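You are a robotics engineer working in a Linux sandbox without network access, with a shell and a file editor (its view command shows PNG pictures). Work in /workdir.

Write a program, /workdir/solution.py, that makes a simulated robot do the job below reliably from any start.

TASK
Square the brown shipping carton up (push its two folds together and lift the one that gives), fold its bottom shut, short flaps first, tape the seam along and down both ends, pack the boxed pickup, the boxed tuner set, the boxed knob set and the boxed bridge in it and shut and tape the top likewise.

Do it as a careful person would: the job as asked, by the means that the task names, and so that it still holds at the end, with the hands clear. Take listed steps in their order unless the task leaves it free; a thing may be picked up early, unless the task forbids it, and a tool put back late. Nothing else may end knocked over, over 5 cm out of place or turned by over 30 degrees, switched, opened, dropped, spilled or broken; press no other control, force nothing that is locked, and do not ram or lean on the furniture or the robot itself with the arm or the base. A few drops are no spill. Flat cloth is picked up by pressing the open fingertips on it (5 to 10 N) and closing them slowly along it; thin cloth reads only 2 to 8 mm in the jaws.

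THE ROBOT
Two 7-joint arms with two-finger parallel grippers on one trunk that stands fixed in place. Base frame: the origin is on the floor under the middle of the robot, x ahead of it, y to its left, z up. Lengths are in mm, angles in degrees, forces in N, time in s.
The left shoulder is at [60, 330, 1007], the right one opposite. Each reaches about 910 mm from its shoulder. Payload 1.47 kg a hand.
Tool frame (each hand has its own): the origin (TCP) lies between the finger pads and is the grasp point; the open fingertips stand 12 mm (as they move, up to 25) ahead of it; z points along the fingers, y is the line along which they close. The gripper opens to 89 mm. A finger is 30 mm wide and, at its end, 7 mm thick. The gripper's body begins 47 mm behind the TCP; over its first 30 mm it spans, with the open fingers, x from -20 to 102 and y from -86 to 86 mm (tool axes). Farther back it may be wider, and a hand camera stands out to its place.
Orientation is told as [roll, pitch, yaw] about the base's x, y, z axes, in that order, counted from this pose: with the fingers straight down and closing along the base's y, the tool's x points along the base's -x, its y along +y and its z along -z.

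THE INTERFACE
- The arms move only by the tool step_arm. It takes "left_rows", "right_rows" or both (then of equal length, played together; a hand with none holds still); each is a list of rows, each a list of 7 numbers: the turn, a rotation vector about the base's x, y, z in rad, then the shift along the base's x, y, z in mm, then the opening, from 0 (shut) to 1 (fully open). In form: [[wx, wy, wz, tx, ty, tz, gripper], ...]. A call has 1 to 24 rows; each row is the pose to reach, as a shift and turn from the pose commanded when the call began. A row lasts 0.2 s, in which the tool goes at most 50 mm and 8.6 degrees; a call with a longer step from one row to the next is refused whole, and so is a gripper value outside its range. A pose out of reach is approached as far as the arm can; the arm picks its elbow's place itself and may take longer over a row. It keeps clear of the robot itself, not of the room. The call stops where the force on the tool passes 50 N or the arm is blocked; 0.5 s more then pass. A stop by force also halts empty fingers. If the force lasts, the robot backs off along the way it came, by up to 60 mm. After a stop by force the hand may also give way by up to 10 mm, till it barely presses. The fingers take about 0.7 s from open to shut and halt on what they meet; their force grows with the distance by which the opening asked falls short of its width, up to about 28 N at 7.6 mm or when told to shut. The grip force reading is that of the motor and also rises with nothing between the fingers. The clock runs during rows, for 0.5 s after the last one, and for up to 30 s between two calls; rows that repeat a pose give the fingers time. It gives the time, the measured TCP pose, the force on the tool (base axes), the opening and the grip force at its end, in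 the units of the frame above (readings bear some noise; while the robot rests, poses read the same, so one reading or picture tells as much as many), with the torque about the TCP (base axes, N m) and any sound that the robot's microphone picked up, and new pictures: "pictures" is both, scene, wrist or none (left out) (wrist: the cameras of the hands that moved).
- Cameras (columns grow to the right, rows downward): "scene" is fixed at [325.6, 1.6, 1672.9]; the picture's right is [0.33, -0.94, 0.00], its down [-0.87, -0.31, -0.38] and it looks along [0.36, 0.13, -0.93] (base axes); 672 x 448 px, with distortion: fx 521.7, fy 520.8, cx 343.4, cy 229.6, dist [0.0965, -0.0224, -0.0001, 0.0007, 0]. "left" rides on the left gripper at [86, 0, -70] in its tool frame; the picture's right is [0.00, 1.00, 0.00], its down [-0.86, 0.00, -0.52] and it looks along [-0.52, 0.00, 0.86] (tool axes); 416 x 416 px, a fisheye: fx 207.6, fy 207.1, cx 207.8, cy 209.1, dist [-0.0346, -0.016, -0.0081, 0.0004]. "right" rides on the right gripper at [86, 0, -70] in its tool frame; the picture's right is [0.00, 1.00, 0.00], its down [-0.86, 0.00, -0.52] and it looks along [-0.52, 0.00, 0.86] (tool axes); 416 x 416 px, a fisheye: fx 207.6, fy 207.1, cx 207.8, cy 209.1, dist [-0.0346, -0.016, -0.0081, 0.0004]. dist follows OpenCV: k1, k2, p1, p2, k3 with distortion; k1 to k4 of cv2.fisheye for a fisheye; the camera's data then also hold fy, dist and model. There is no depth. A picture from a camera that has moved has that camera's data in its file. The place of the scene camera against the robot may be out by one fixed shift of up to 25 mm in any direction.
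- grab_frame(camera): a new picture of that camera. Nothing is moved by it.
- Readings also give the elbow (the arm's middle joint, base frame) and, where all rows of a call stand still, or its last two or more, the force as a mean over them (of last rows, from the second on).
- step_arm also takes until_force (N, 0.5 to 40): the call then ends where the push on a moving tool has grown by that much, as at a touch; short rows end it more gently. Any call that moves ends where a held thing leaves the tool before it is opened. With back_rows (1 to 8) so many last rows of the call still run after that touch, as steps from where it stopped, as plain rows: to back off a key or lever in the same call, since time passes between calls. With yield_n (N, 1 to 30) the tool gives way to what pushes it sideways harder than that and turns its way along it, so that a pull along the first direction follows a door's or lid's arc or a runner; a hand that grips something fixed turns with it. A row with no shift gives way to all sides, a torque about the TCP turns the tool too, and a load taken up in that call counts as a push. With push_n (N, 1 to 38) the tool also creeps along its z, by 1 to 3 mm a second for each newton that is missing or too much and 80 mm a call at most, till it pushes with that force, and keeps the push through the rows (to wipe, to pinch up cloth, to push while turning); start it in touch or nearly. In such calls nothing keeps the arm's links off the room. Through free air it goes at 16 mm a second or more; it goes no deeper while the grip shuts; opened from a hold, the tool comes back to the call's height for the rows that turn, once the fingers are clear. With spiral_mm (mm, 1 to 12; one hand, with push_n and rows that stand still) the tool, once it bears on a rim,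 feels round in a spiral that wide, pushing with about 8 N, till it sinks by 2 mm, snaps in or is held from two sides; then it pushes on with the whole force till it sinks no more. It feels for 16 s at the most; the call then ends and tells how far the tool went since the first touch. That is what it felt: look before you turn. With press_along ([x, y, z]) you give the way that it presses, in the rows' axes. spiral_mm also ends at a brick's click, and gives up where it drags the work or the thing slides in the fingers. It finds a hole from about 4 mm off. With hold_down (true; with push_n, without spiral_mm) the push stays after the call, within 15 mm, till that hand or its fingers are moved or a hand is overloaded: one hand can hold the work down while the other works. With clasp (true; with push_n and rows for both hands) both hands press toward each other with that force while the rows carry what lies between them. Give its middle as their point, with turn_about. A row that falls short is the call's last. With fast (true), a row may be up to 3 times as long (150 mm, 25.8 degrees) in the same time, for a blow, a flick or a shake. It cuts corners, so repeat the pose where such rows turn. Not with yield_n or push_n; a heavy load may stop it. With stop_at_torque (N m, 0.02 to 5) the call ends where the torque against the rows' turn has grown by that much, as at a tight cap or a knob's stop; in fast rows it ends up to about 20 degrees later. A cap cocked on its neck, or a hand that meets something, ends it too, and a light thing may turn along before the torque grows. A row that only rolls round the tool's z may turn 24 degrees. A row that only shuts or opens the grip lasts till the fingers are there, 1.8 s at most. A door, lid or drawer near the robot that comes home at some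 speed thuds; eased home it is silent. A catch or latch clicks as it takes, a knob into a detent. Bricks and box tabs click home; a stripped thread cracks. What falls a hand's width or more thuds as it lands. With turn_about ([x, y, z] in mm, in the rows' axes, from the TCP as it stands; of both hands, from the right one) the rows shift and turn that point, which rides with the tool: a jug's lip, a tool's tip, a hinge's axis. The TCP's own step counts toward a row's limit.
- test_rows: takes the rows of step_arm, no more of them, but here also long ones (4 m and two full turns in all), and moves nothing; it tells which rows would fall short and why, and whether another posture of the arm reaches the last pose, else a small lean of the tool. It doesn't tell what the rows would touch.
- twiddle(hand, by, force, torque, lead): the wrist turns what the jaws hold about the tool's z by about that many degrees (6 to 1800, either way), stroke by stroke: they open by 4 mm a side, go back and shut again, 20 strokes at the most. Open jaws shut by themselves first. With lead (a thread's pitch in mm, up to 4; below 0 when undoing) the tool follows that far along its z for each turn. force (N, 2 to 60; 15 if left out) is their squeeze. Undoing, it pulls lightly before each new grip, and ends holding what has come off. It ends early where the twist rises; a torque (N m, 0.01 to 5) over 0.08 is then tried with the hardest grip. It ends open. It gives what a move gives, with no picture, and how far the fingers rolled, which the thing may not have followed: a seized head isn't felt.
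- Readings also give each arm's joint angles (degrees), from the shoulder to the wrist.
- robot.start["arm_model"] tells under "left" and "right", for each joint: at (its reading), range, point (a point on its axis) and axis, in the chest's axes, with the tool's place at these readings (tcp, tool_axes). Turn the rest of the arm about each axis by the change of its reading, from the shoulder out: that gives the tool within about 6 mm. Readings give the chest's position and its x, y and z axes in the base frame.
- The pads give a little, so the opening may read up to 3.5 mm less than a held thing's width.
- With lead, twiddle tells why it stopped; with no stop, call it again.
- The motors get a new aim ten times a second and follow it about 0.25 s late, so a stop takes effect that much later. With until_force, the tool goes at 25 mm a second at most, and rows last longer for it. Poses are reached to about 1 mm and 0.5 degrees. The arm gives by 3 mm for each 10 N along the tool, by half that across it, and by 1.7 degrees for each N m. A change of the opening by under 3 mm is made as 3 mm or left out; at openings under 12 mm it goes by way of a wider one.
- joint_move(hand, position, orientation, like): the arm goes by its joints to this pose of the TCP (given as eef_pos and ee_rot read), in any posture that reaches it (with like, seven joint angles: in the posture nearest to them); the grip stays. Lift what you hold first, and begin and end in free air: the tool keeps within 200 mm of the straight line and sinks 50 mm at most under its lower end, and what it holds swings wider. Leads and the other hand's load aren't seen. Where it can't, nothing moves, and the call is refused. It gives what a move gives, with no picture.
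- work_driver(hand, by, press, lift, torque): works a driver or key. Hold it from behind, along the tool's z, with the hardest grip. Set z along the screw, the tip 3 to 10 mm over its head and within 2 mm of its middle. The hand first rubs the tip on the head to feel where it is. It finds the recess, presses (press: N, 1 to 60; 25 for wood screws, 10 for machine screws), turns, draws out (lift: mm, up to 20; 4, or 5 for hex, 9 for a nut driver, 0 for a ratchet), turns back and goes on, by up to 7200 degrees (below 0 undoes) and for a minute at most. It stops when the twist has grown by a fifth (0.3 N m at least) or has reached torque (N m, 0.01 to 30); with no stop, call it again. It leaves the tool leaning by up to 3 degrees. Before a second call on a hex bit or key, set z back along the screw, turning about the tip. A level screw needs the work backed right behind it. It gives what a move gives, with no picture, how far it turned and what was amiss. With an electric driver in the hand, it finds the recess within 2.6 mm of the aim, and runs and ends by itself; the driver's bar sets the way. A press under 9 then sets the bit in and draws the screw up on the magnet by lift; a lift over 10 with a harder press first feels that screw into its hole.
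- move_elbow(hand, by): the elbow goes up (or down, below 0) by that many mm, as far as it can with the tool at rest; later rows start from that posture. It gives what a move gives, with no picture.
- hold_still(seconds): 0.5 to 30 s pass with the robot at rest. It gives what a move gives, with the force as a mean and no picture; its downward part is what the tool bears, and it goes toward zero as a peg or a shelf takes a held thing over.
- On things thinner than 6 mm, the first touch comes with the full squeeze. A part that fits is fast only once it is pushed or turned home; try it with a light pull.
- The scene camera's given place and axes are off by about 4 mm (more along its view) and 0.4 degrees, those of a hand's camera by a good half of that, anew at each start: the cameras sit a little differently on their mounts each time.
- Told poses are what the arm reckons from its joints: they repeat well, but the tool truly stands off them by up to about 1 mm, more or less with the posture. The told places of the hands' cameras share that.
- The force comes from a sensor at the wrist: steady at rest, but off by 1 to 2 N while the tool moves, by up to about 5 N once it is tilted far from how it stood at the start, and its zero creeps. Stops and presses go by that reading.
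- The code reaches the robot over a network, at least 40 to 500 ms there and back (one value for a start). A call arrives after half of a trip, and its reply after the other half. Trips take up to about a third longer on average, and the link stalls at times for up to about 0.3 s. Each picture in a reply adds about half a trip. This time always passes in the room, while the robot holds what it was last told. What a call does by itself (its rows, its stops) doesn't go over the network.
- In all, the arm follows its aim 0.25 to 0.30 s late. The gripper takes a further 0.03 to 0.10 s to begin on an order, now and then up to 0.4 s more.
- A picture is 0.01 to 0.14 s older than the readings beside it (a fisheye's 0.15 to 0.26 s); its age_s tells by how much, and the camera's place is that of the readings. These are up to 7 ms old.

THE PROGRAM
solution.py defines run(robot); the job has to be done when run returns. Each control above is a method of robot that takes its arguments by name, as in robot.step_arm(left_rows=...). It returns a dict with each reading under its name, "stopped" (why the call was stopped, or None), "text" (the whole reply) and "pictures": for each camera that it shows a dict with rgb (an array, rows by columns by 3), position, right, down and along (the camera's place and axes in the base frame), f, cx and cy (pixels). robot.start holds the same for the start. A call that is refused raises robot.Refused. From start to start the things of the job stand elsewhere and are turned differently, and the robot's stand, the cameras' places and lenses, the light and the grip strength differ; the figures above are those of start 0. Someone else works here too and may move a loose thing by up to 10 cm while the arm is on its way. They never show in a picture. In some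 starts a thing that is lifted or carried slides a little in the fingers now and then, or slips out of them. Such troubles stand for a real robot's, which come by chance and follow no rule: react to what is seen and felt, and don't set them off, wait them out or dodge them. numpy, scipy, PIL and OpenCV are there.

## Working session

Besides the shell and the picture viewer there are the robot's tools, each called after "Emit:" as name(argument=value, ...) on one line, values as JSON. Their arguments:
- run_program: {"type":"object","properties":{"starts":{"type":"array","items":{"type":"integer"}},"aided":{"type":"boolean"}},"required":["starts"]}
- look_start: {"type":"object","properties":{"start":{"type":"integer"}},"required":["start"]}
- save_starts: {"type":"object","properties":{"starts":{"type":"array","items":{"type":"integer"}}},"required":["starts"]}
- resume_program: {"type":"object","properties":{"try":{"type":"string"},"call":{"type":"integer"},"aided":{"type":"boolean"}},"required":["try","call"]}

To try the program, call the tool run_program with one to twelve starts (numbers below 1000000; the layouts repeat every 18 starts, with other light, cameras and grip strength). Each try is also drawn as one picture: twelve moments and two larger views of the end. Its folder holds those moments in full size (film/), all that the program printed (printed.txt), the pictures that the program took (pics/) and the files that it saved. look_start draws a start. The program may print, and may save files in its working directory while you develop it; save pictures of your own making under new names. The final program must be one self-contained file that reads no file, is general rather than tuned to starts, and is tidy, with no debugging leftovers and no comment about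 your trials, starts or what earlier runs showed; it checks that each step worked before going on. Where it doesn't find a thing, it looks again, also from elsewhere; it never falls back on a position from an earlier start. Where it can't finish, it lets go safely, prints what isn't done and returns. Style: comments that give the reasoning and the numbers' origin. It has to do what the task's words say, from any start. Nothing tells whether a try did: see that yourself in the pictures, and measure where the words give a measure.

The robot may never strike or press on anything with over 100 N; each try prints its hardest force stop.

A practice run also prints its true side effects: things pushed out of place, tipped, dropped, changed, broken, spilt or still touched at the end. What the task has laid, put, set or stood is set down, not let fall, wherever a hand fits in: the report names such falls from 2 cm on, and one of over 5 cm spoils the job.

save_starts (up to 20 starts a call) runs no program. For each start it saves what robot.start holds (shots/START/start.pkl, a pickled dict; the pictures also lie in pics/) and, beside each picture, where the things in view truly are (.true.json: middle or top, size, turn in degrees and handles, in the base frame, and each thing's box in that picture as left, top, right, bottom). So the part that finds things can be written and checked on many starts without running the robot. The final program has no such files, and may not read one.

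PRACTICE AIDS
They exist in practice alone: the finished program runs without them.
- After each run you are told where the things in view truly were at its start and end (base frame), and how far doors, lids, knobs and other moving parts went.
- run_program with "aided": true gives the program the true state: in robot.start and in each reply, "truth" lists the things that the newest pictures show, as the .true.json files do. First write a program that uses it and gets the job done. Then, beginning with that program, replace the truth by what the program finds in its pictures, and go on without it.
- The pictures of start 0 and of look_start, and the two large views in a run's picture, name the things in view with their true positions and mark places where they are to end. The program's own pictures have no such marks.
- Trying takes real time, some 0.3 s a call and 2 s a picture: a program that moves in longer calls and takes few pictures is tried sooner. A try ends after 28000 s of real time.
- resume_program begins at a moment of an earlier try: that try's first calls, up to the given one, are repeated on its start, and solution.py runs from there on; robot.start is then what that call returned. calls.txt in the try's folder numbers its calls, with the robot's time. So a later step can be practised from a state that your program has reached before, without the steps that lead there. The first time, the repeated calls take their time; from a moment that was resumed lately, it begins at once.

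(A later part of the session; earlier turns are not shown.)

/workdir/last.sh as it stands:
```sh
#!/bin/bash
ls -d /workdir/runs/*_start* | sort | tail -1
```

```bash
cd /workdir; cut -c1-200 $(./last.sh)/moves.txt | sed 's/ q [-0-9 ]*//g' | tail -70
```

```text
99.0 crease:752 |l 450 117 944 F 0.5 -0.8 6.9 w62/1
101.3 fold_long_flaps:764 |l 451 196 1036 F 0.4 -0.5 0.5 w62/0|r 443 -36 1037 F -0.8 -0.4 -0.2 w62/0
102.1 look:994 |l 451 196 1036 F 0.3 -0.3 0.6 w62/0|r 443 -36 1037 F -0.8 -0.4 -0.1 w62/0
103.4 look:995 |l 451 180 1081 F 0.1 -0.3 0.2 w89/0|r 444 -20 1081 F -0.5 0.1 0.2 w89/0
106.1 hold_shut:777 |l 389 81 1002 F 0.7 -0.4 0.3 w89/0
108.3 hold_shut:779 |l 390 80 938 F -0.6 -0.3 11.3 w90/3
112.1 tape:1024 |r 531 -318 919 F -0.4 -0.3 0.1 w49/0
113.4 take:825 |r 501 -318 826 F -0.2 -0.2 0.5 w49/0
116.3 take:826 |r 501 -318 771 F -0.3 -0.1 0.2 w49/0
117.5 take:828 |r 501 -318 771 F 0.1 0.1 0.3 w22/28
123.1 take:834 |r 509 -330 980 F -0.8 0.2 -4.5 w22/28
126.8 tape:866 |r 636 54 1099 F -0.8 0.0 -4.1 w22/28
128.4 tape:869 |r 652 74 1044 F -1.0 0.2 -4.0 w22/28
130.2 tape:871 |r 633 73 1045 F 3.0 0.3 -3.8 w22/28rip 
135.7 tape:873 |r 527 78 1115 F 2.1 0.0 -0.1 w22/28rip, rip 
138.9 tape:873 |r 428 83 1111 F -0.2 0.1 3.9 w22/28rip, rip 
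140.5 tape:887 |l 389 104 973 F 0.2 -0.3 0.0 w89/0stopped in row 3 (left hand): the held thing left the tool; the commanded p
141.4 tape:887 |r 428 83 1111 F -1.9 -0.1 5.7 w22/28
144.1 tape:887 |l 502 222 996 F -0.1 -0.3 0.6 w53/0
148.7 tape:888 |r 240 88 1076 F -0.7 -0.1 2.1 w22/28rip, rip, rip, rip 
150.3 tape:889 |l 498 100 958 F 0.0 0.0 0.5 w53/0
151.8 tape:891 |l 498 100 945 F -2.6 0.7 9.8 w54/3
152.6 press:560 |l 498 100 945 F -2.1 -0.2 13.1 w54/2
156.1 tape:894 |r 198 90 1046 F -3.6 -0.1 -4.1 w22/28rip 
156.9 press:560 |r 200 91 1047 F -5.1 0.3 -3.9 w22/28
159.0 tape:897 |r 200 91 1008 F -4.0 0.5 -3.7 w22/28rip 
160.6 tape:899 |r 235 88 1032 F -6.4 -0.8 -3.7 w22/28rip, snap 
161.7 tape:904 |r 230 89 1041 F -1.1 0.1 -4.7 w22/28
164.9 tape:905 |r 352 -106 1144 F -1.1 0.0 -4.1 w22/28
166.1 tape:906 |l 499 152 1025 F 0.3 -0.1 0.5 w53/0
168.9 put_back:839 |r 508 -328 980 F -0.9 0.0 -4.0 w22/28
174.4 put_back:840 |r 501 -322 777 F -0.3 -0.4 -2.9 w22/28
175.4 put_back:840 |r 501 -318 772 F -1.2 -1.1 -2.2 w22/28
177.1 put_back:842 |r 501 -316 772 F -0.5 -0.5 0.0 w49/0
178.3 put_back:843 |r 500 -317 891 F -0.7 -0.4 0.1 w49/0
179.8 look:994 |l 499 152 1031 F 0.3 -0.1 0.5 w53/0|r 500 -317 1032 F -0.7 0.0 0.1 w49/0
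183.0 look:995 |l 450 183 1080 F 0.1 -0.1 0.7 w89/0|r 443 -17 1082 F -0.3 -0.1 0.3 w89/0
187.0 turn_over:682 |l 456 200 848 F 1.1 -0.2 1.4 w62/0|r 453 -29 849 F -1.3 0.0 0.6 w63/0
188.7 quarter_turn:607 |l 458 188 849 F 1.3 8.8 2.0 w62/1|r 454 -16 850 F -2.0 -8.4 1.6 w63/1
193.7 quarter_turn:610 |l 427 184 869 F 1.1 7.1 0.4 w62/1|r 408 -19 868 F -2.0 -6.9 -0.1 w63/1
195.7 quarter_turn:612 |l 428 185 856 F 2.3 8.9 2.1 w62/2|r 408 -18 855 F -3.6 -6.5 4.1 w63/2
197.4 quarter_turn:613 |l 428 211 854 F 0.3 0.1 0.8 w62/0|r 405 -45 854 F -1.0 -0.2 -0.1 w62/0
200.6 turn_over:682 |l 439 197 852 F 1.1 0.2 1.3 w62/0|r 419 -32 853 F -1.3 0.1 0.4 w62/0
202.3 quarter_turn:607 |l 438 184 853 F 0.3 8.7 3.8 w63/3|r 422 -21 851 F -1.3 -9.1 -0.2 w62/1
207.7 quarter_turn:610 |l 455 182 832 F -1.1 6.6 -0.6 w62/1|r 439 -22 832 F 0.3 -6.8 0.2 w62/1
209.2 quarter_turn:612 |l 455 181 819 F -1.8 7.0 3.6 w63/2|r 439 -22 820 F -2.3 -7.8 4.2 w62/2
210.8 quarter_turn:613 |l 458 208 818 F 0.2 -0.1 0.5 w62/0|r 435 -47 818 F -1.4 0.0 0.0 w62/0
212.3 look:994 |l 458 208 958 F 0.5 -0.2 0.2 w62/0|r 435 -47 958 F -0.7 -0.3 0.3 w62/0
213.5 look:995 |l 459 180 1008 F 0.4 0.1 0.1 w89/0|r 442 -20 1009 F -1.0 -0.5 0.3 w89/0
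215.4 park:1075 |r 369 -144 1022 F -1.2 -0.5 -0.2 w89/0
218.0 pack:1059 |l 667 217 889 F -0.1 0.3 0.1 w72/0
219.2 grasp_box:938 |l 668 217 814 F 0.1 0.0 0.4 w72/0
221.0 grasp_box:939 |l 668 217 784 F 0.2 0.0 0.5 w72/0
222.8 grasp_box:941 |l 668 217 784 F 0.5 0.4 0.3 w52/13
225.5 grasp_box:946 |l 668 218 1000 F 0.0 0.2 -1.7 w52/13
228.5 pack:1064 |l 404 83 999 F 0.1 0.1 -1.7 w52/14
229.7 set_box:961 |l 404 83 990 F 0.3 0.1 -1.2 w52/14
235.1 set_box:962 |l 405 83 872 F 0.2 0.0 -1.1 w52/13
239.4 set_box:962 |l 405 83 791 F 0.2 0.1 -1.4 w52/13stopped in row 19 (left hand): the force on the tool changed by as much as 
240.5 set_box:968 |l 405 83 791 F 0.6 -0.4 -0.2 w54/0
241.7 set_box:970 |l 405 83 814 F -0.2 0.1 -2.3 w54/0
244.4 set_box:971 |l 404 83 1000 F 0.5 0.1 -1.4 w51/27
245.3 look:994 |l 404 82 1000 F 0.3 0.1 -1.4 w51/27|r 370 -144 1023 F -1.3 -0.6 0.3 w89/0
248.4 look:995 |l 458 179 1007 F -0.1 0.1 0.0 w89/0|r 441 -20 1008 F -0.9 -0.2 0.2 w89/0thud 
250.3 park:1075 |r 366 -143 1023 F -0.7 -0.2 0.5 w89/0
253.5 pack:1059 |l 672 77 891 F -0.2 0.3 0.0 w70/0
254.7 grasp_box:938 |l 673 76 814 F 0.1 -0.1 1.0 w70/0
257.4 grasp_box:939 |l 672 77 783 F -0.2 -0.1 0.1 w70/0
258.4 grasp_box:941 |l 672 77 782 F 0.1 0.4 0.2 w46/0
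259.7 grasp_box:943 |l 672 77 782 F -0.1 0.2 -0.1 w70/0
```

```bash
cd /workdir; R=$(./last.sh); python3 - <<'E'
import json,glob
R=sorted(glob.glob('runs/*_start*'))[-1]
V=[json.loads(l) for l in open(R+'/views.jsonl')]; P=sorted(glob.glob(R+'/pics/*.png'))[3:]
for v,p in zip(V,P):
    t=[x['centre'] for x in v['truth'] if x['name']=='boxed tuner set']
    print(p[-14:],v['tag'],v['now']['time'],t, v['now']['left_grip_width'],end=' || ')
E
grep set_box $R/moves.txt
```

```text
s/005_left.png flat 11.5 [[670.0, 69.0, 757.0]] 88.9 || /006_right.png flat 11.5 [[670.0, 69.0, 757.0]] 88.9 || s/008_left.png flat 13.8 [[670.0, 69.0, 757.0]] 88.9 || /009_right.png flat 13.8 [[670.0, 69.0, 757.0]] 88.9 || s/033_left.png carton open 51.3 [[670.0, 69.0, 757.0]] 88.9 || /034_right.png carton open 51.3 [[670.0, 69.0, 757.0]] 88.9 || s/053_left.png carton short 82.8 [[670.0, 69.0, 757.0]] 88.9 || /054_right.png carton short 82.8 [[670.0, 69.0, 757.0]] 88.9 || s/069_left.png carton long 103.4 [[670.0, 69.0, 757.0]] 88.9 || /070_right.png carton long 103.4 [[670.0, 69.0, 757.0]] 88.9 || s/073_left.png carton held 108.3 [[670.0, 69.0, 757.0]] 90.0 || /074_right.png carton held 108.3 [[670.0, 69.0, 757.0]] 90.0 || /077_right.png gun 112.1 [[670.0, 69.0, 757.0]] 90.0 || /081_right.png gun held 0 117.5 [[670.0, 69.0, 757.0]] 90.0 || /085_right.png gun held 126.8 [[670.0, 69.0, 757.0]] 90.0 || /109_right.png gun held 166.1 [[670.0, 69.0, 757.0]] 52.9 || s/118_left.png carton taped 183.0 [[670.0, 69.0, 757.0]] 88.9 || /119_right.png carton taped 183.0 [[670.0, 69.0, 757.0]] 88.9 || /120_scene.png end 183.0 [[670.0, 69.0, 757.0]] 88.9 || s/135_left.png carton pack 213.5 [[670.0, 69.0, 757.0]] 88.9 || /136_right.png carton pack 213.5 [[670.0, 69.0, 757.0]] 88.9 || s/139_left.png box pickup 218.0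 [[670.0, 69.0, 757.0]] 72.0 || s/146_left.png carton carry 228.5 [[670.0, 69.0, 757.0]] 51.5 || /147_right.png carton carry 228.5 [[670.0, 69.0, 757.0]] 51.5 || s/155_left.png packed pickup 244.4 [[670.0, 69.0, 757.0]] 51.1 || s/159_left.png carton pack 248.4 [[670.0, 69.0, 757.0]] 88.9 || /160_right.png carton pack 248.4 [[670.0, 69.0, 757.0]] 88.9 || s/163_left.png box tuner set 253.5 [[670.0, 69.0, 757.0]] 69.5 || s/168_left.png trouble 259.7 [[715.0, 135.0, 757.0]] 69.5 || /169_right.png trouble 259.7 [[715.0, 135.0, 757.0]] 69.5 || /170_scene.png trouble 259.7 [[715.0, 135.0, 757.0]] 69.5 || 229.7 set_box:961 |l 404 83 990 F 0.3 0.1 -1.2 w52/14 q 42 -10 -6 123 -1 66 32  
235.1 set_box:962 |l 405 83 872 F 0.2 0.0 -1.1 w52/13 q 41 -1 -5 135 -0 46 31  
239.4 set_box:962 |l 405 83 791 F 0.2 0.1 -1.4 w52/13 q 40 10 -4 138 1 32 30  stopped in row 19 (left hand): the force on the tool changed by as much as 
240.5 set_box:968 |l 405 83 791 F 0.6 -0.4 -0.2 w54/0 q 40 10 -4 138 1 32 30  
241.7 set_box:970 |l 405 83 814 F -0.2 0.1 -2.3 w54/0 q 40 6 -4 138 1 36 30  
244.4 set_box:971 |l 404 83 1000 F 0.5 0.1 -1.4 w51/27 q 39 -10 -3 122 -0 68 31  
```

View /workdir/runs/035_start13/film.png

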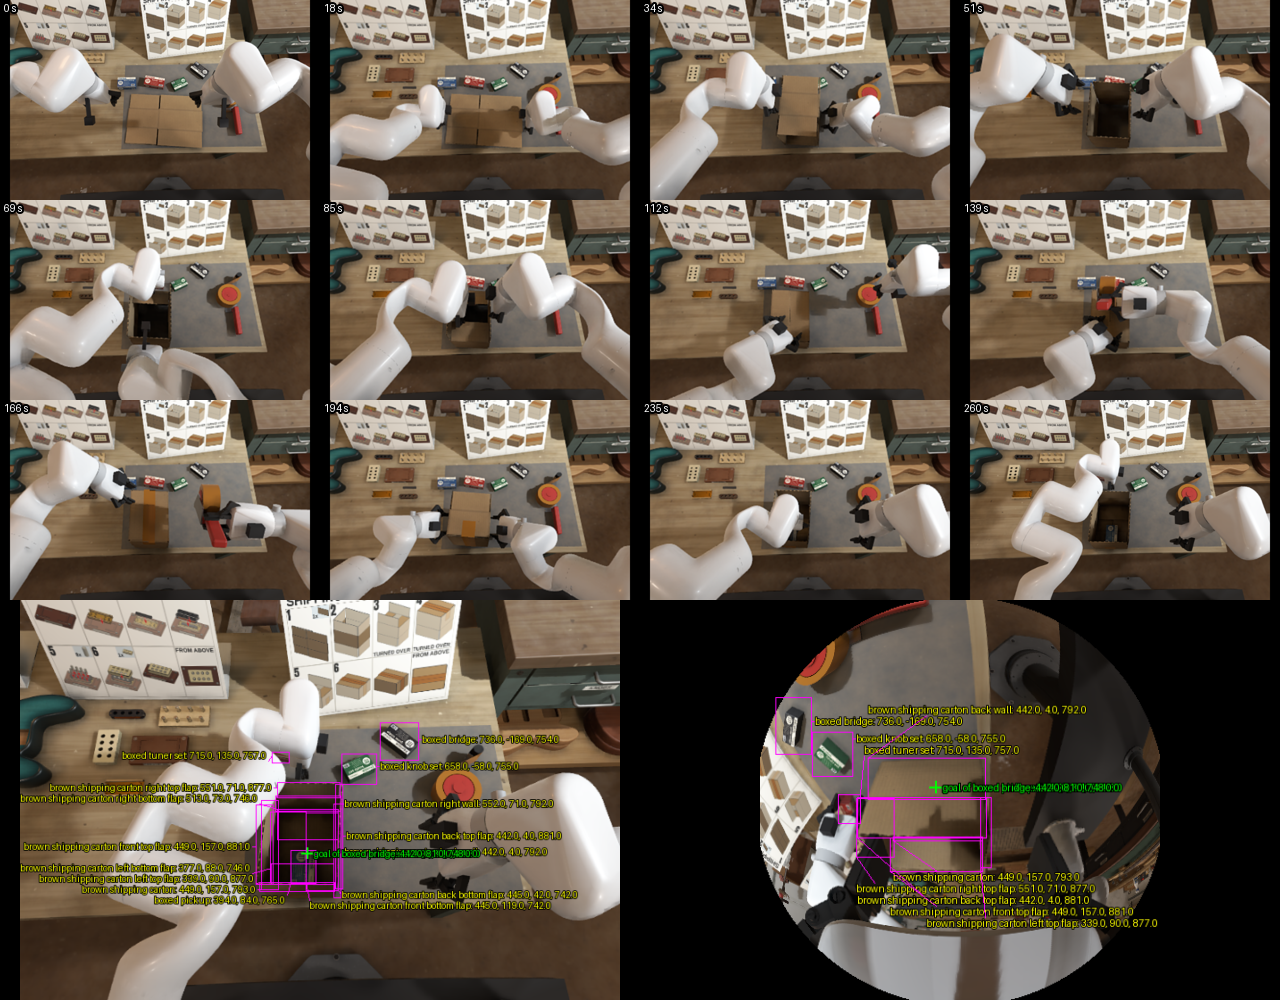

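```bash
cd /workdir && ls && wc -l src/*.py && cat src/p0_head.py
```

```text
__pycache__
cam.py
dry.py
ik.py
kin.py
last.sh
lay.py
mk.sh
mka.sh
montage.py
pics
plan.py
reach.py
runs
shots
solution.py
src
start0
tab.py
tmp
   17 src/e1.py
   18 src/e2.py
   15 src/e3.py
   20 src/e4.py
   24 src/e5.py
   15 src/e6.py
   10 src/e7.py
   19 src/e8.py
   29 src/f1.py
   26 src/f2.py
   21 src/f3.py
   39 src/f4.py
   39 src/f5.py
   20 src/f6.py
   14 src/f7.py
   16 src/g1.py
   21 src/g2.py
   21 src/g3.py
   10 src/g4.py
   22 src/g5.py
   17 src/g6.py
   15 src/g7.py
   34 src/g8.py
   20 src/h1.py
  318 src/p0_head.py
   93 src/p1_truth.py
  130 src/p2_plan.py
  430 src/p3_steps.py
  115 src/p4_run.py
  136 src/xlib.py
 1724 total
"""Set up a shipping carton, tape its bottom, pack four boxes and tape its top.

Lengths are in mm, angles in degrees and forces in N, all in the base frame.
A carton's own axes are e (along the seam, away from the robot) and u (across
it, to the left). Sizes of the carton, the gun, the boxes and the hand were
measured on the things themselves; where they stand is always taken from
pictures.
"""
import itertools
import math
import re
from collections import namedtuple

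import cv2
import numpy as np
from scipy import ndimage, optimize
from scipy.spatial.transform import Rotation

X, Y, Z = np.eye(3)
HANDS = {'left': 1, 'right': -1}        # the side of the robot that each is on
TABLE = 740.0

# The carton. Flaps hinge on the middle of the 3.5 mm board.
BOARD = 3.5
HALF_LONG, HALF_WIDE, HALF_HIGH = 108.75, 78.25, 50.5   # outside of the walls
LONG_HINGE, LONG_RISE, LONG_FLAP = 76.5, 51.0, 75.0
SHORT_HINGE, SHORT_RISE, SHORT_FLAP = 107.0, 47.0, 77.0
LID = LONG_RISE + BOARD / 2             # middle of the walls to a shut end
ON_FLAPS = TABLE + LONG_RISE + LONG_FLAP    # height of that middle, bottom up
UPRIGHT = TABLE + LID                       # and standing on the taped bottom
FLOOR = TABLE + 7.5                         # two layers of flaps
FLAT_DEEP, FLAT_WIDE = 126.0, 180.0         # half sizes when it lies flat

# The boxes in the order of packing: size, and the end of the carton they go to.
# Two stacks of equal height (64 mm) leave the most room under the short flaps.
BOXES = {'pickup': ((90, 52, 36), -1), 'tuner set': ((100, 50, 34), 1),
         'knob set': ((75, 45, 30), 1), 'bridge': ((88, 48, 28), -1)}

# The gun, in the axes of the hand that holds it (x to its tip, y to the
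# roller's side, z across it), from the grip just behind the roll.
GUN_HALF = 29.0
ROLLER, ROLLER_RADIUS = np.array([183.5, 33.5, 0.0]), 12.0
ROLL, ROLL_RADIUS = np.array([78.0, -26.0, 0.0]), 55.0
HANDLE_END, HANDLE_HALF = -112.0, 12.0


class Trouble(Exception):
    """A step didn't work; the message says what was seen or felt."""


# ------------------------------------------------------------------ geometry

def sin(degrees):
    return math.sin(math.radians(degrees))


def cos(degrees):
    return math.cos(math.radians(degrees))


def wrap(degrees, period=360):
    return (degrees + period / 2) % period - period / 2


def bearing(v):
    return math.degrees(math.atan2(v[1], v[0]))


def norm(v):
    return float(np.linalg.norm(v))


def unit(v):
    return np.asarray(v, float) / norm(v)


def turn(axis, degrees):
    return Rotation.from_rotvec(unit(axis) * math.radians(degrees)).as_matrix()


def rotation_vector(R):
    return Rotation.from_matrix(R).as_rotvec()


def axes(z, x):
    """The orientation with this z axis and its x as near to `x` as can be."""
    z = unit(z)
    x = unit(x - z * (x @ z))
    return np.column_stack([x, np.cross(z, x), z])


class Place:
    """Where a thing stands on the table: its middle and its turn about z."""

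    def __init__(self, x, y, z, yaw):
        self.c, self.yaw = np.array([x, y, z], float), float(yaw)
        self.e = np.array([cos(yaw), sin(yaw), 0.0])
        self.u = np.cross(Z, self.e)
        self.R = np.column_stack([self.e, self.u, Z])

    def __repr__(self):
        return '(%.0f, %.0f) turned %.0f' % (*self.c[:2], self.yaw)

    def at(self, e=0.0, u=0.0, z=0.0):
        return self.c + self.R @ (e, u, z)

    def raised(self, z):
        return Place(*self.c[:2], z, self.yaw)

    def towards(self, other, share):
        return Place(*(self.c + share * (other.c - self.c)), self.yaw + share * (other.yaw - self.yaw))

    def off(self, other):
        """About how far its corners lie from those at the other place."""
        return norm((self.c - other.c)[:2]) + abs(wrap(self.yaw - other.yaw, 180))

    def gap(self, points, *half):
        """Least distance of the points from a block here (below 0: inside)."""
        over = np.abs((points - self.c) @ self.R)[:, :len(half)] - half
        outside = np.linalg.norm(np.maximum(over, 0), axis=1)
        return float((outside + np.minimum(over.max(axis=1), 0)).min())


# ------------------------------------------------------------------ the hand

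Pose = namedtuple('Pose', 'p R grip', defaults=[None])     # grip None: as it is
JAWS = 89.0
PAD = 15.0      # half the width of a finger


def tip_length(grip):
    """The fingertips swing forward as the jaws close."""
    return float(np.interp(grip, [0, 0.35, 0.7, 1], [25, 24.5, 21.5, 12]))


def leaning(camera_side, lean=0.0, up=Z):
    """Fingers against `up`, the wrist leaning over to the camera's side."""
    side = unit(camera_side)
    return axes(-cos(lean) * up - sin(lean) * side, side)


def tips(point, R, grip, edge=0.0):
    """The fingers' ends at `point`; `edge` picks a place across their width."""
    return Pose(point - R @ (edge, 0, tip_length(grip)), R, grip)


def touching(point, normal, R, grip):
    """The foremost edge of the fingers on the plane through `point`."""
    ahead = PAD * abs(normal @ R[:, 0]) + (JAWS / 2 * grip + 7) * abs(normal @ R[:, 1])
    return tips(point + ahead * normal, R, grip)


def shifted(pose, by, grip=None):
    return Pose(pose.p + by, pose.R, pose.grip if grip is None else grip)


def hand_outline(pose):
    """Points on the outside of the hand and the wrist."""
    w = pose.grip * JAWS
    rings = [(15, w / 2 + 7, tip_length(pose.grip)), (15, w / 2 + 13, -15), (8, 52 + 0.42 * w, -50),
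             (30, 54, -50), (34, 54, -105), (37, 54, -160), (42, 42, -205), (48, 48, -250)]
    points = [(i * x, j * y, z) for x, y, z in rings for i in (-1, 0, 1) for j in (-1, 0, 1)]
    camera = itertools.product((75, 110), (-13, 13), (-63, -97))
    plug = itertools.product((-58,), (-15, 15), (-80, -118))
    return pose.p + np.array([*points, *camera, *plug]) @ pose.R.T


def from_shoulder(hand, point):
    return point - (60, 330 * HANDS[hand], 1007)


def stretch(hand, pose):
    """Distance from the shoulder to the wrist; the straight arm makes 649.

    The wrist lies 247 behind the TCP and 76 to the side, which the arm turns
    to the shoulder (both from the arm's model).
    """
    z = pose.R[:, 2]
    v = from_shoulder(hand, pose.p - 247 * z)
    return math.hypot(v @ z, norm(np.cross(v, z)) - 76)


def twist(hand, pose):
    """The camera's side seen from the shoulder: the last joint's angle (limit 175)."""
    return wrap(bearing(pose.R[:, 0]) - bearing(from_shoulder(hand, pose.p)))


class Arms:
    """Turns lists of poses into rows, and keeps track of what was commanded."""

    def __init__(self, robot):
        self.robot, self.now = robot, robot.start
        self.heard = ''
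        self.holding = dict.fromkeys(HANDS)
        self.sent = {h: Pose(*self.pose(h)[:2], min(1.0, self.width(h) / JAWS)) for h in HANDS}
        self.aim = dict(self.sent)      # differs from `sent` only after a stop

    def pose(self, hand):
        turned = Rotation.from_euler('xyz', self.now[hand + '_ee_rot'], degrees=True).as_matrix()
        return Pose(np.array(self.now[hand + '_eef_pos'], float), turned @ np.diag([-1.0, 1.0, -1.0]))

    def force(self, hand):
        return np.array(self.now[hand + '_ft_force'], float)

    def width(self, hand):
        return self.now[hand + '_grip_width']

    def _rows(self, ways, mm, degrees):
        """Even steps along the ways; both hands reach each of their poses together."""
        last = {h: self.sent[h] for h in ways}
        rows = []
        for i in range(max(map(len, ways.values()))):
            goal = {h: way[min(i, len(way) - 1)] for h, way in ways.items()}
            goal = {h: Pose(g.p, g.R, last[h].grip if g.grip is None else g.grip) for h, g in goal.items()}
            spin = {h: rotation_vector(goal[h].R @ last[h].R.T) for h in ways}
            count = max(1, *(math.ceil(max(norm(goal[h].p - last[h].p) / mm,
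                                           math.degrees(norm(spin[h])) / degrees)) for h in ways))
            for share in np.arange(1, count + 1) / count:
                rows.append({h: Pose(last[h].p + share * (goal[h].p - last[h].p),
                                     Rotation.from_rotvec(share * spin[h]).as_matrix() @ last[h].R,
                                     goal[h].grip) for h in ways})
            last = goal
        return rows

    def _send(self, rows, until):
        args = {h + '_rows': [[*map(float, rotation_vector(row[h].R @ self.sent[h].R.T)),
                               *map(float, row[h].p - self.sent[h].p), float(row[h].grip)]
                              for row in rows] for h in rows[0]}
        if until:
            args['until_force'] = until
        before = {h: self.pose(h) for h in HANDS}
        self.now = self.robot.step_arm(**args)
        self.heard += ' '.join(re.findall(r'heard:.*', self.now['text']))
        stopped = self.now['stopped']
        row = re.search(r'row (\d+)', stopped or '')
        done = min(int(row.group(1)), len(rows)) if row else len(rows)
        for h, pose in rows[done - 1].items():
            self.sent[h] = self.aim[h] = pose
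        if stopped:
            # A stop sets the command of both hands to where they then were.
            for h in HANDS:
                there = self.pose(h) if h in rows[0] else before[h]
                self.sent[h] = Pose(there.p, there.R, self.sent[h].grip)
                if h in rows[0]:
                    self.aim[h] = self.sent[h]
        return stopped, done

    def move(self, mm=40, degrees=8, until=None, **ways):
        """Move the named hands through their poses, `mm` and `degrees` a row.

        With `until`, a push of that many N ends the move; tells if it did.
        """
        ways = {h: [way] if isinstance(way, Pose) else way for h, way in ways.items()}
        self.heard = ''
        rows = self._rows(ways, mm, degrees)
        while rows:
            stopped, done = self._send(rows[:24], until)
            if stopped:
                self._restore([h for h in HANDS if h not in ways])
                if until and 'as was asked' in stopped:
                    return True
                if 'left the tool' not in stopped:
                    raise Trouble(stopped)
                # That stop also comes when an empty hand just ends a push.
                for h in ways:
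                    if self.holding[h] and h + ' hand' in stopped:
                        raise Trouble('the %s left the %s hand' % (self.holding[h], h))
                rows = self._rows({h: [row[h] for row in rows[done - 1:]] for h in ways}, max(mm, 10), degrees)
            else:
                self._check_reached(ways)
                rows = rows[done:]
        return False

    def _restore(self, hands):
        """Give a hand that was bearing on something its push back after a stop."""
        for h in hands:
            if norm(self.aim[h].p - self.sent[h].p) > 1.5:
                self._send(self._rows({h: [self.aim[h]]}, 10, 4), None)

    def _check_reached(self, hands):
        for h in hands:
            pose = self.pose(h)
            # The arm gives by 0.6 mm for each N at the most.
            if norm(pose.p - self.sent[h].p) > 5 + 0.9 * norm(self.force(h)):
                self.sent[h] = self.aim[h] = Pose(pose.p, pose.R, self.sent[h].grip)
                raise Trouble('the %s hand fell short of its pose' % h)

    def both(self, way, **options):
        """Move both hands alike; `way` gives the poses for side 1 (left) or -1."""
        return self.move(**{h: way(side) for h, side in HANDS.items()}, **options)

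    def grip(self, hand, grip):
        self.move(**{hand: shifted(self.aim[hand], 0, grip)})

    def swing(self, hand, goal):
        """The way to `goal`, turning the wrist round the side that its joint allows."""
        start = self.aim[hand]
        if abs(twist(hand, goal) - twist(hand, start)) < 120:
            return [goal]
        middle = (start.p + goal.p) / 2
        heading = (twist(hand, start) + twist(hand, goal)) / 2 + bearing(from_shoulder(hand, middle))
        return [Pose(middle, leaning(turn(Z, heading) @ X), goal.grip), goal]

    def elbow_up(self, hand):
        """Undo the drift of the posture, which rows alone let grow, at the pose held."""
        pose = self.aim[hand]
        angles = self.now[hand + '_joint angles']
        side = HANDS[hand]
        like = [-side * bearing(from_shoulder(hand, pose.p - 247 * pose.R[:, 2])), angles[1], 0, angles[3], 0, 65,
                side * twist(hand, pose)]
        if abs(angles[0] - like[0]) + abs(angles[2]) > 50:
            self.joint_move(hand, pose, like)

    def joint_move(self, hand, pose, like):
        angles = Rotation.from_matrix(pose.R @ np.diag([-1.0, 1.0, -1.0])).as_euler('xyz', degrees=True)
        self.now = self.robot.joint_move(hand=hand, position=pose.p.tolist(), orientation=angles.tolist(),
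                                         like=[float(a) for a in like])
        self.sent[hand] = self.aim[hand] = Pose(*self.pose(hand)[:2], self.sent[hand].grip)
```

```bash
cd /workdir && cat src/p1_truth.py src/p2_plan.py
```

```text
# ---- dev only: eyes that use the truth, but take the pictures that real eyes would
import json
CN = 'brown shipping carton'


class Eyes:
    def __init__(self, robot, arms):
        self.robot, self.arms = robot, arms
        self.T = {}
        self.note(robot.start)
        self.ends = ('bottom', 'top')

    def note(self, o):
        tr = o.get('truth') or []
        if isinstance(tr, dict): tr = tr.get('things', [])
        for t in tr: self.T[t['name']] = t
        return tr

    def snap(self, tag, hands=HANDS, scene=False):
        for cam in list(hands) + ['scene'] * scene:
            o = self.robot.grab_frame(camera=cam); tr = self.note(o); c = o['pictures'][cam]
            self.n = getattr(self, 'n', 0) + 1
            open('views.jsonl', 'a').write(json.dumps(dict(tag=tag, cam=cam, position=list(map(float, c['position'])), truth=tr,
                now={k: v for k, v in self.arms.now.items() if k.startswith(('left_', 'right_', 'time'))})) + '\n')

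    def angles(self):
        return ' '.join(f"{n[22:].replace(' flap','').replace('bottom','B').replace('top','T').replace(' wall','W').replace(' ','')}={t['now']:.0f}"
                        for n, t in sorted(self.T.items()) if n.startswith(CN) and 'now' in t and abs(t['now']) >= 1.5 and 'back wall' not in n and 'right wall' not in n)

    def flat(self):
        self.snap('flat')
        t = self.T[CN + ' back wall']; v = -unit(t['axis']); u = np.cross(Z, v); c = np.array(t['pivot']) + 180 * u
        m = 1 if v[0] > 0 else -1
        return Place(c[0], c[1], TABLE, bearing(m * v)), m

    def gun(self, prior=None, snap=True):
        if snap: self.snap('gun', ['right'])
        t = self.T['red tape gun']; yaw = t['yaw']
        return Place(*(np.array(t['centre']) + turn(Z, yaw) @ (-42, -17, 0))[:2], TABLE + GUN_HALF, yaw)

    def box(self, name, prior=None, hands=()):
        self.snap('box ' + name, hands)
        t = self.T['boxed ' + name]
        return Place(*t['centre'], t['yaw'])

    def bench(self):
        coil = self.T['wound copper coil']['centre']
        return Bench((coil[0] - 265, coil[1] - 175), coil[0] - 265 + 445, self.gun(snap=False), {n: self.box(n) for n in BOXES})

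    def carton(self, prior, tag='', hands=HANDS):
        self.snap('carton ' + tag, hands)
        r = self.T[CN]; yaw = wrap(r['yaw'], 180); P = Place(0, 0, 0, yaw)
        ins = np.array(self.T[CN + ' inside']['top']); rc = np.array(r['centre'])
        c = rc + 76.5 * np.sign((ins - rc) @ P.u) * P.u
        W = [self.T[CN + ' ' + n + ' wall']['centre'] for n in ('left', 'right') if CN + ' ' + n + ' wall' in self.T]
        if len(W) == 2 and norm(np.mean(W, axis=0) - c) < 15: c = np.mean(W, axis=0)
        place = Place(c[0], c[1], prior.c[2], yaw); end = 'bottom' if prior.c[2] > 830 else 'top'
        F = {}
        for n in ('left', 'right', 'front', 'back'):
            t = self.T.get(f'{CN} {n} {end} flap')
            if t:
                d = (np.array(t['pivot']) - place.c) @ place.R
                F[('far' if d[0] > 0 else 'near') if abs(d[0]) > abs(d[1]) else ('left' if d[1] > 0 else 'right')] = t['now']
        print('  CARTON', tag, place, 'z', rc[2], 'tilt', r['tilt'], self.angles())
        return place, {k: F.get(k, 0) for k in ('near', 'far', 'left', 'right')}

    def remember_gun(self):
        self.snap('gun held 0', ['right'])

    def gun_seat(self):
        self.snap('gun held', ['right'])
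        t = self.T['red tape gun']; p, R = self.arms.pose('right')[:2]
        C = R.T @ (np.array(t['centre']) - p); H = R.T @ (np.array(t['handles'][0]) - p)
        d = math.degrees(math.atan2((C - H)[2], (C - H)[0])); Rg = turn(Y, -d); pg = C - Rg @ (42, C[1], 0)
        print('  SEAT', pg.round(1), round(d, 1))
        return Pose(pg, Rg)


_send = Arms._send
def _logged(self, rows, until):
    try:
        return _send(self, rows, until)
    finally:
        import sys
        f = sys._getframe(1)
        while f.f_code.co_name in ('move', 'both', 'grip', 'through', '_restore', '<lambda>'): f = f.f_back
        o = self.now; j = lambda v, n=0: ' '.join(f'{x:.{n}f}' for x in v)
        s = f"{o['time']:.1f} {f.f_code.co_name}:{f.f_lineno}"
        for h in rows[0]: s += f" |{h[0]} {j(o[h + '_eef_pos'])} F {j(o[h + '_ft_force'], 1)} w{o[h + '_grip_width']:.0f}/{o[h + '_grip_force']:.0f} q {j(o[h + '_joint angles'])}"
        open('moves.txt', 'a').write(s + ' ' + str(o.get('heard') or '') + ' ' + (o['stopped'] or '')[:75] + '\n')
Arms._send = _logged


# ------------------------------------------------------------------ planning

def block_outline(place, long, wide):
    """Points round a block's footprint."""
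    steps = np.linspace(-0.5, 0.5, 7)
    return np.array([place.at(a * long, b * wide) for a in steps for b in steps if 0.5 in (abs(a), abs(b))])


def gun_outline(gun):
    """Points round the gun as it lies: handle, roll and head (u is the roll's side)."""
    handle = [(e, u) for e in np.linspace(HANDLE_END, 20, 8) for u in (-HANDLE_HALF, HANDLE_HALF)]
    roll = [(ROLL[0] + ROLL_RADIUS * cos(a), -ROLL[1] + ROLL_RADIUS * sin(a)) for a in range(0, 360, 20)]
    head = [(140, 15), (175, 0), (195, -33), (183, -46), (140, -25)]
    return np.array([gun.at(e, u) for e, u in handle + roll + head])


class Bench:
    """What stands on the table, as last seen."""

    def __init__(self, mat, back, gun, boxes):
        self.front, self.left = mat     # the mat's near and left edge: the room to work in
        self.back = back                # x of the foot of the leaflet behind it
        self.gun, self.boxes = gun, boxes

    def box_outlines(self, but=None):
        return [block_outline(place, *BOXES[name][0][:2]) for name, place in self.boxes.items() if name != but]

    def squaring_place(self, flat):
        """The nearest place where the fingers have room at both folds."""
        gun, boxes = gun_outline(self.gun), self.box_outlines()

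        def room(place, outline):
            # A finger stands 8 mm off its fold and is 30 wide; the pair spans 90.
            return min(place.gap(outline, FLAT_DEEP, FLAT_WIDE), place.gap(outline, 45, FLAT_WIDE + 40))

        def cost(place):
            halfway = flat.towards(place, 0.5)
            corners = block_outline(place, 2 * HALF_HIGH, 2 * FLAT_WIDE + 80)
            total = 0.02 * place.off(flat) + (place.off(flat) > 1)
            total += 3 * max(0, 8 - room(place, gun)) + max(0, 3 - halfway.gap(gun, FLAT_DEEP, FLAT_WIDE))
            total += sum(0.5 * max(0, 6 - room(place, box)) for box in boxes)
            total += max(0, self.front + 20 - corners[:, 0].min())      # flaps may overhang, walls not
            total += 0.3 * max(0, corners[:, 1].max() - self.left - 100)
            return total + 0.05 * max(0, place.c[0] - 580) + 0.5 * max(0, abs(place.yaw + 5) - 15)

        return min((Place(flat.c[0] + dx, flat.c[1] + dy, TABLE, flat.yaw + turned)
                    for dx in range(-90, 31, 10) for dy in range(-70, 91, 10)
                    for turned in (0, -10, -5, 5, 10, 20)), key=cost)

    def standing_place(self):
        """Where the gun reaches both ends of the carton and the boxes can be picked."""
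        gun, boxes = gun_outline(self.gun), self.box_outlines()

        def cost(place):
            near = gun_pose(place.at(-HALF_LONG - 12, 0, -60), place.e, NEAR_PITCH)
            far = gun_pose(place.at(HALF_LONG + 25, 0, LID + 12), place.e, FAR_PITCH)
            folded = norm(from_shoulder('right', near.p - 247 * near.R[:, 2]))
            total = 0.3 * max(0, 225 - folded) + 0.3 * max(0, stretch('right', far) - 610)
            total += max(0, 95 - place.gap(gun, HALF_LONG, HALF_WIDE))
            for box in boxes:
                gap = place.gap(box, HALF_LONG, HALF_WIDE)
                total += max(0, 30 - gap) + 0.1 * max(0, 75 - gap)
            total += max(0, self.front + HALF_LONG - place.c[0]) + max(0, place.c[0] + 255 - self.back)
            total += max(0, place.c[1] + 60 - self.left)
            return total + 0.01 * abs(place.c[1] - 30) + 0.01 * abs(place.c[0] - 500) + 0.2 * abs(place.yaw + 5)

        return min((Place(x, y, ON_FLAPS, yaw) for x in range(400, 601, 10) for y in range(-160, 161, 10)
                    for yaw in (-12, -5, 0)), key=cost)

    def hand_room(self, pose, carton, but):
        """How far the hand stays from all but the box that it goes for."""
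        points = hand_outline(pose)
        gaps = [carton.raised(TABLE).gap(points, HALF_LONG + 3, HALF_WIDE + 3, LID + LONG_RISE + LONG_FLAP),
                Place(*self.gun.at(42, 18), self.gun.yaw).gap(points, 154, 63, GUN_HALF),
                (self.back + 0.2 * (points[:, 2] - TABLE) - points[:, 0]).min()]
        for name, place in self.boxes.items():
            if name != but:
                gaps.append(place.gap(points, *np.array(BOXES[name][0]) / 2))
        return min(gaps)

    def pick(self, name, box, carton):
        """(room, hand, pose) of the best grasp across the box, or None.

        The hand may lean by 12 degrees at most: more, and the higher finger
        misses the box's side, or the box hangs askew in the carton.
        """
        long, wide, high = BOXES[name][0]
        best = None
        for hand, side, lean in itertools.product(HANDS, (1, -1), (0, 6, 12)):
            home = -unit(from_shoulder(hand, box.c) * (1, 1, 0))
            R = turn(np.cross(Z, home), lean) @ leaning(side * box.e)
            pose = tips(box.at(side * OFF_MIDDLE, 0, high / 2 - GRIP_DEPTH), R, wide / JAWS)
            pose = Pose(pose.p, R, (wide + 20) / JAWS)
            if stretch(hand, pose) < 634 and abs(twist(hand, pose)) < 165:
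                room = self.hand_room(pose, carton, name)
                merit = min(room, 20) - 0.3 * lean - 0.005 * stretch(hand, pose)
                if best is None or merit > best[0]:
                    best = merit, room, hand, pose
        return best and best[1:]

    def pull(self, name, carton):
        """(hand, first pose, last pose) to slide a box to where it can be grasped, or None."""
        box = self.boxes[name]
        long, wide, high = BOXES[name][0]
        others = np.vstack([gun_outline(self.gun), block_outline(carton, 2 * HALF_LONG, 2 * HALF_WIDE),
                            *self.box_outlines(but=name)])
        goals = []
        for far, way in itertools.product(range(30, 211, 30), range(0, 360, 20)):
            goal = Place(*(box.c + far * (turn(Z, way) @ X)), box.yaw)
            tight = min(box.towards(goal, share).gap(others, long / 2, wide / 2) for share in (0.25, 0.5, 0.75, 1))
            inside = self.front + 50 < goal.c[0] and goal.c[1] < max(box.c[1], self.left + 40)
            grasp = inside and self.pick(name, goal, carton)
            if grasp and grasp[0] > 6:
                goals.append((0.1 * far - min(grasp[0], 20) + 2 * max(0, 6 - tight), goal))
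        for _, goal in sorted(goals, key=lambda g: g[0])[:12]:
            ways = []
            for hand, lean, heading in itertools.product(HANDS, (0, 15, 25, 35, 45), range(-135, 136, 45)):
                home = -unit(from_shoulder(hand, box.c) * (1, 1, 0))
                R = turn(np.cross(Z, home), lean) @ leaning(turn(Z, heading) @ -home)
                poses = [touching(place.at(z=high / 2), Z, R, 0.0) for place in (box, goal)]
                if max(stretch(hand, pose) for pose in poses) < 632:
                    room = min(self.hand_room(pose, carton, name) for pose in poses)
                    ways.append((min(room, 25) - 0.2 * lean - 0.02 * abs(heading), room, hand, poses))
            if ways:
                _, room, hand, poses = max(ways, key=lambda w: w[0])
                if room > 5:
                    return (hand, *poses)
        return None
```

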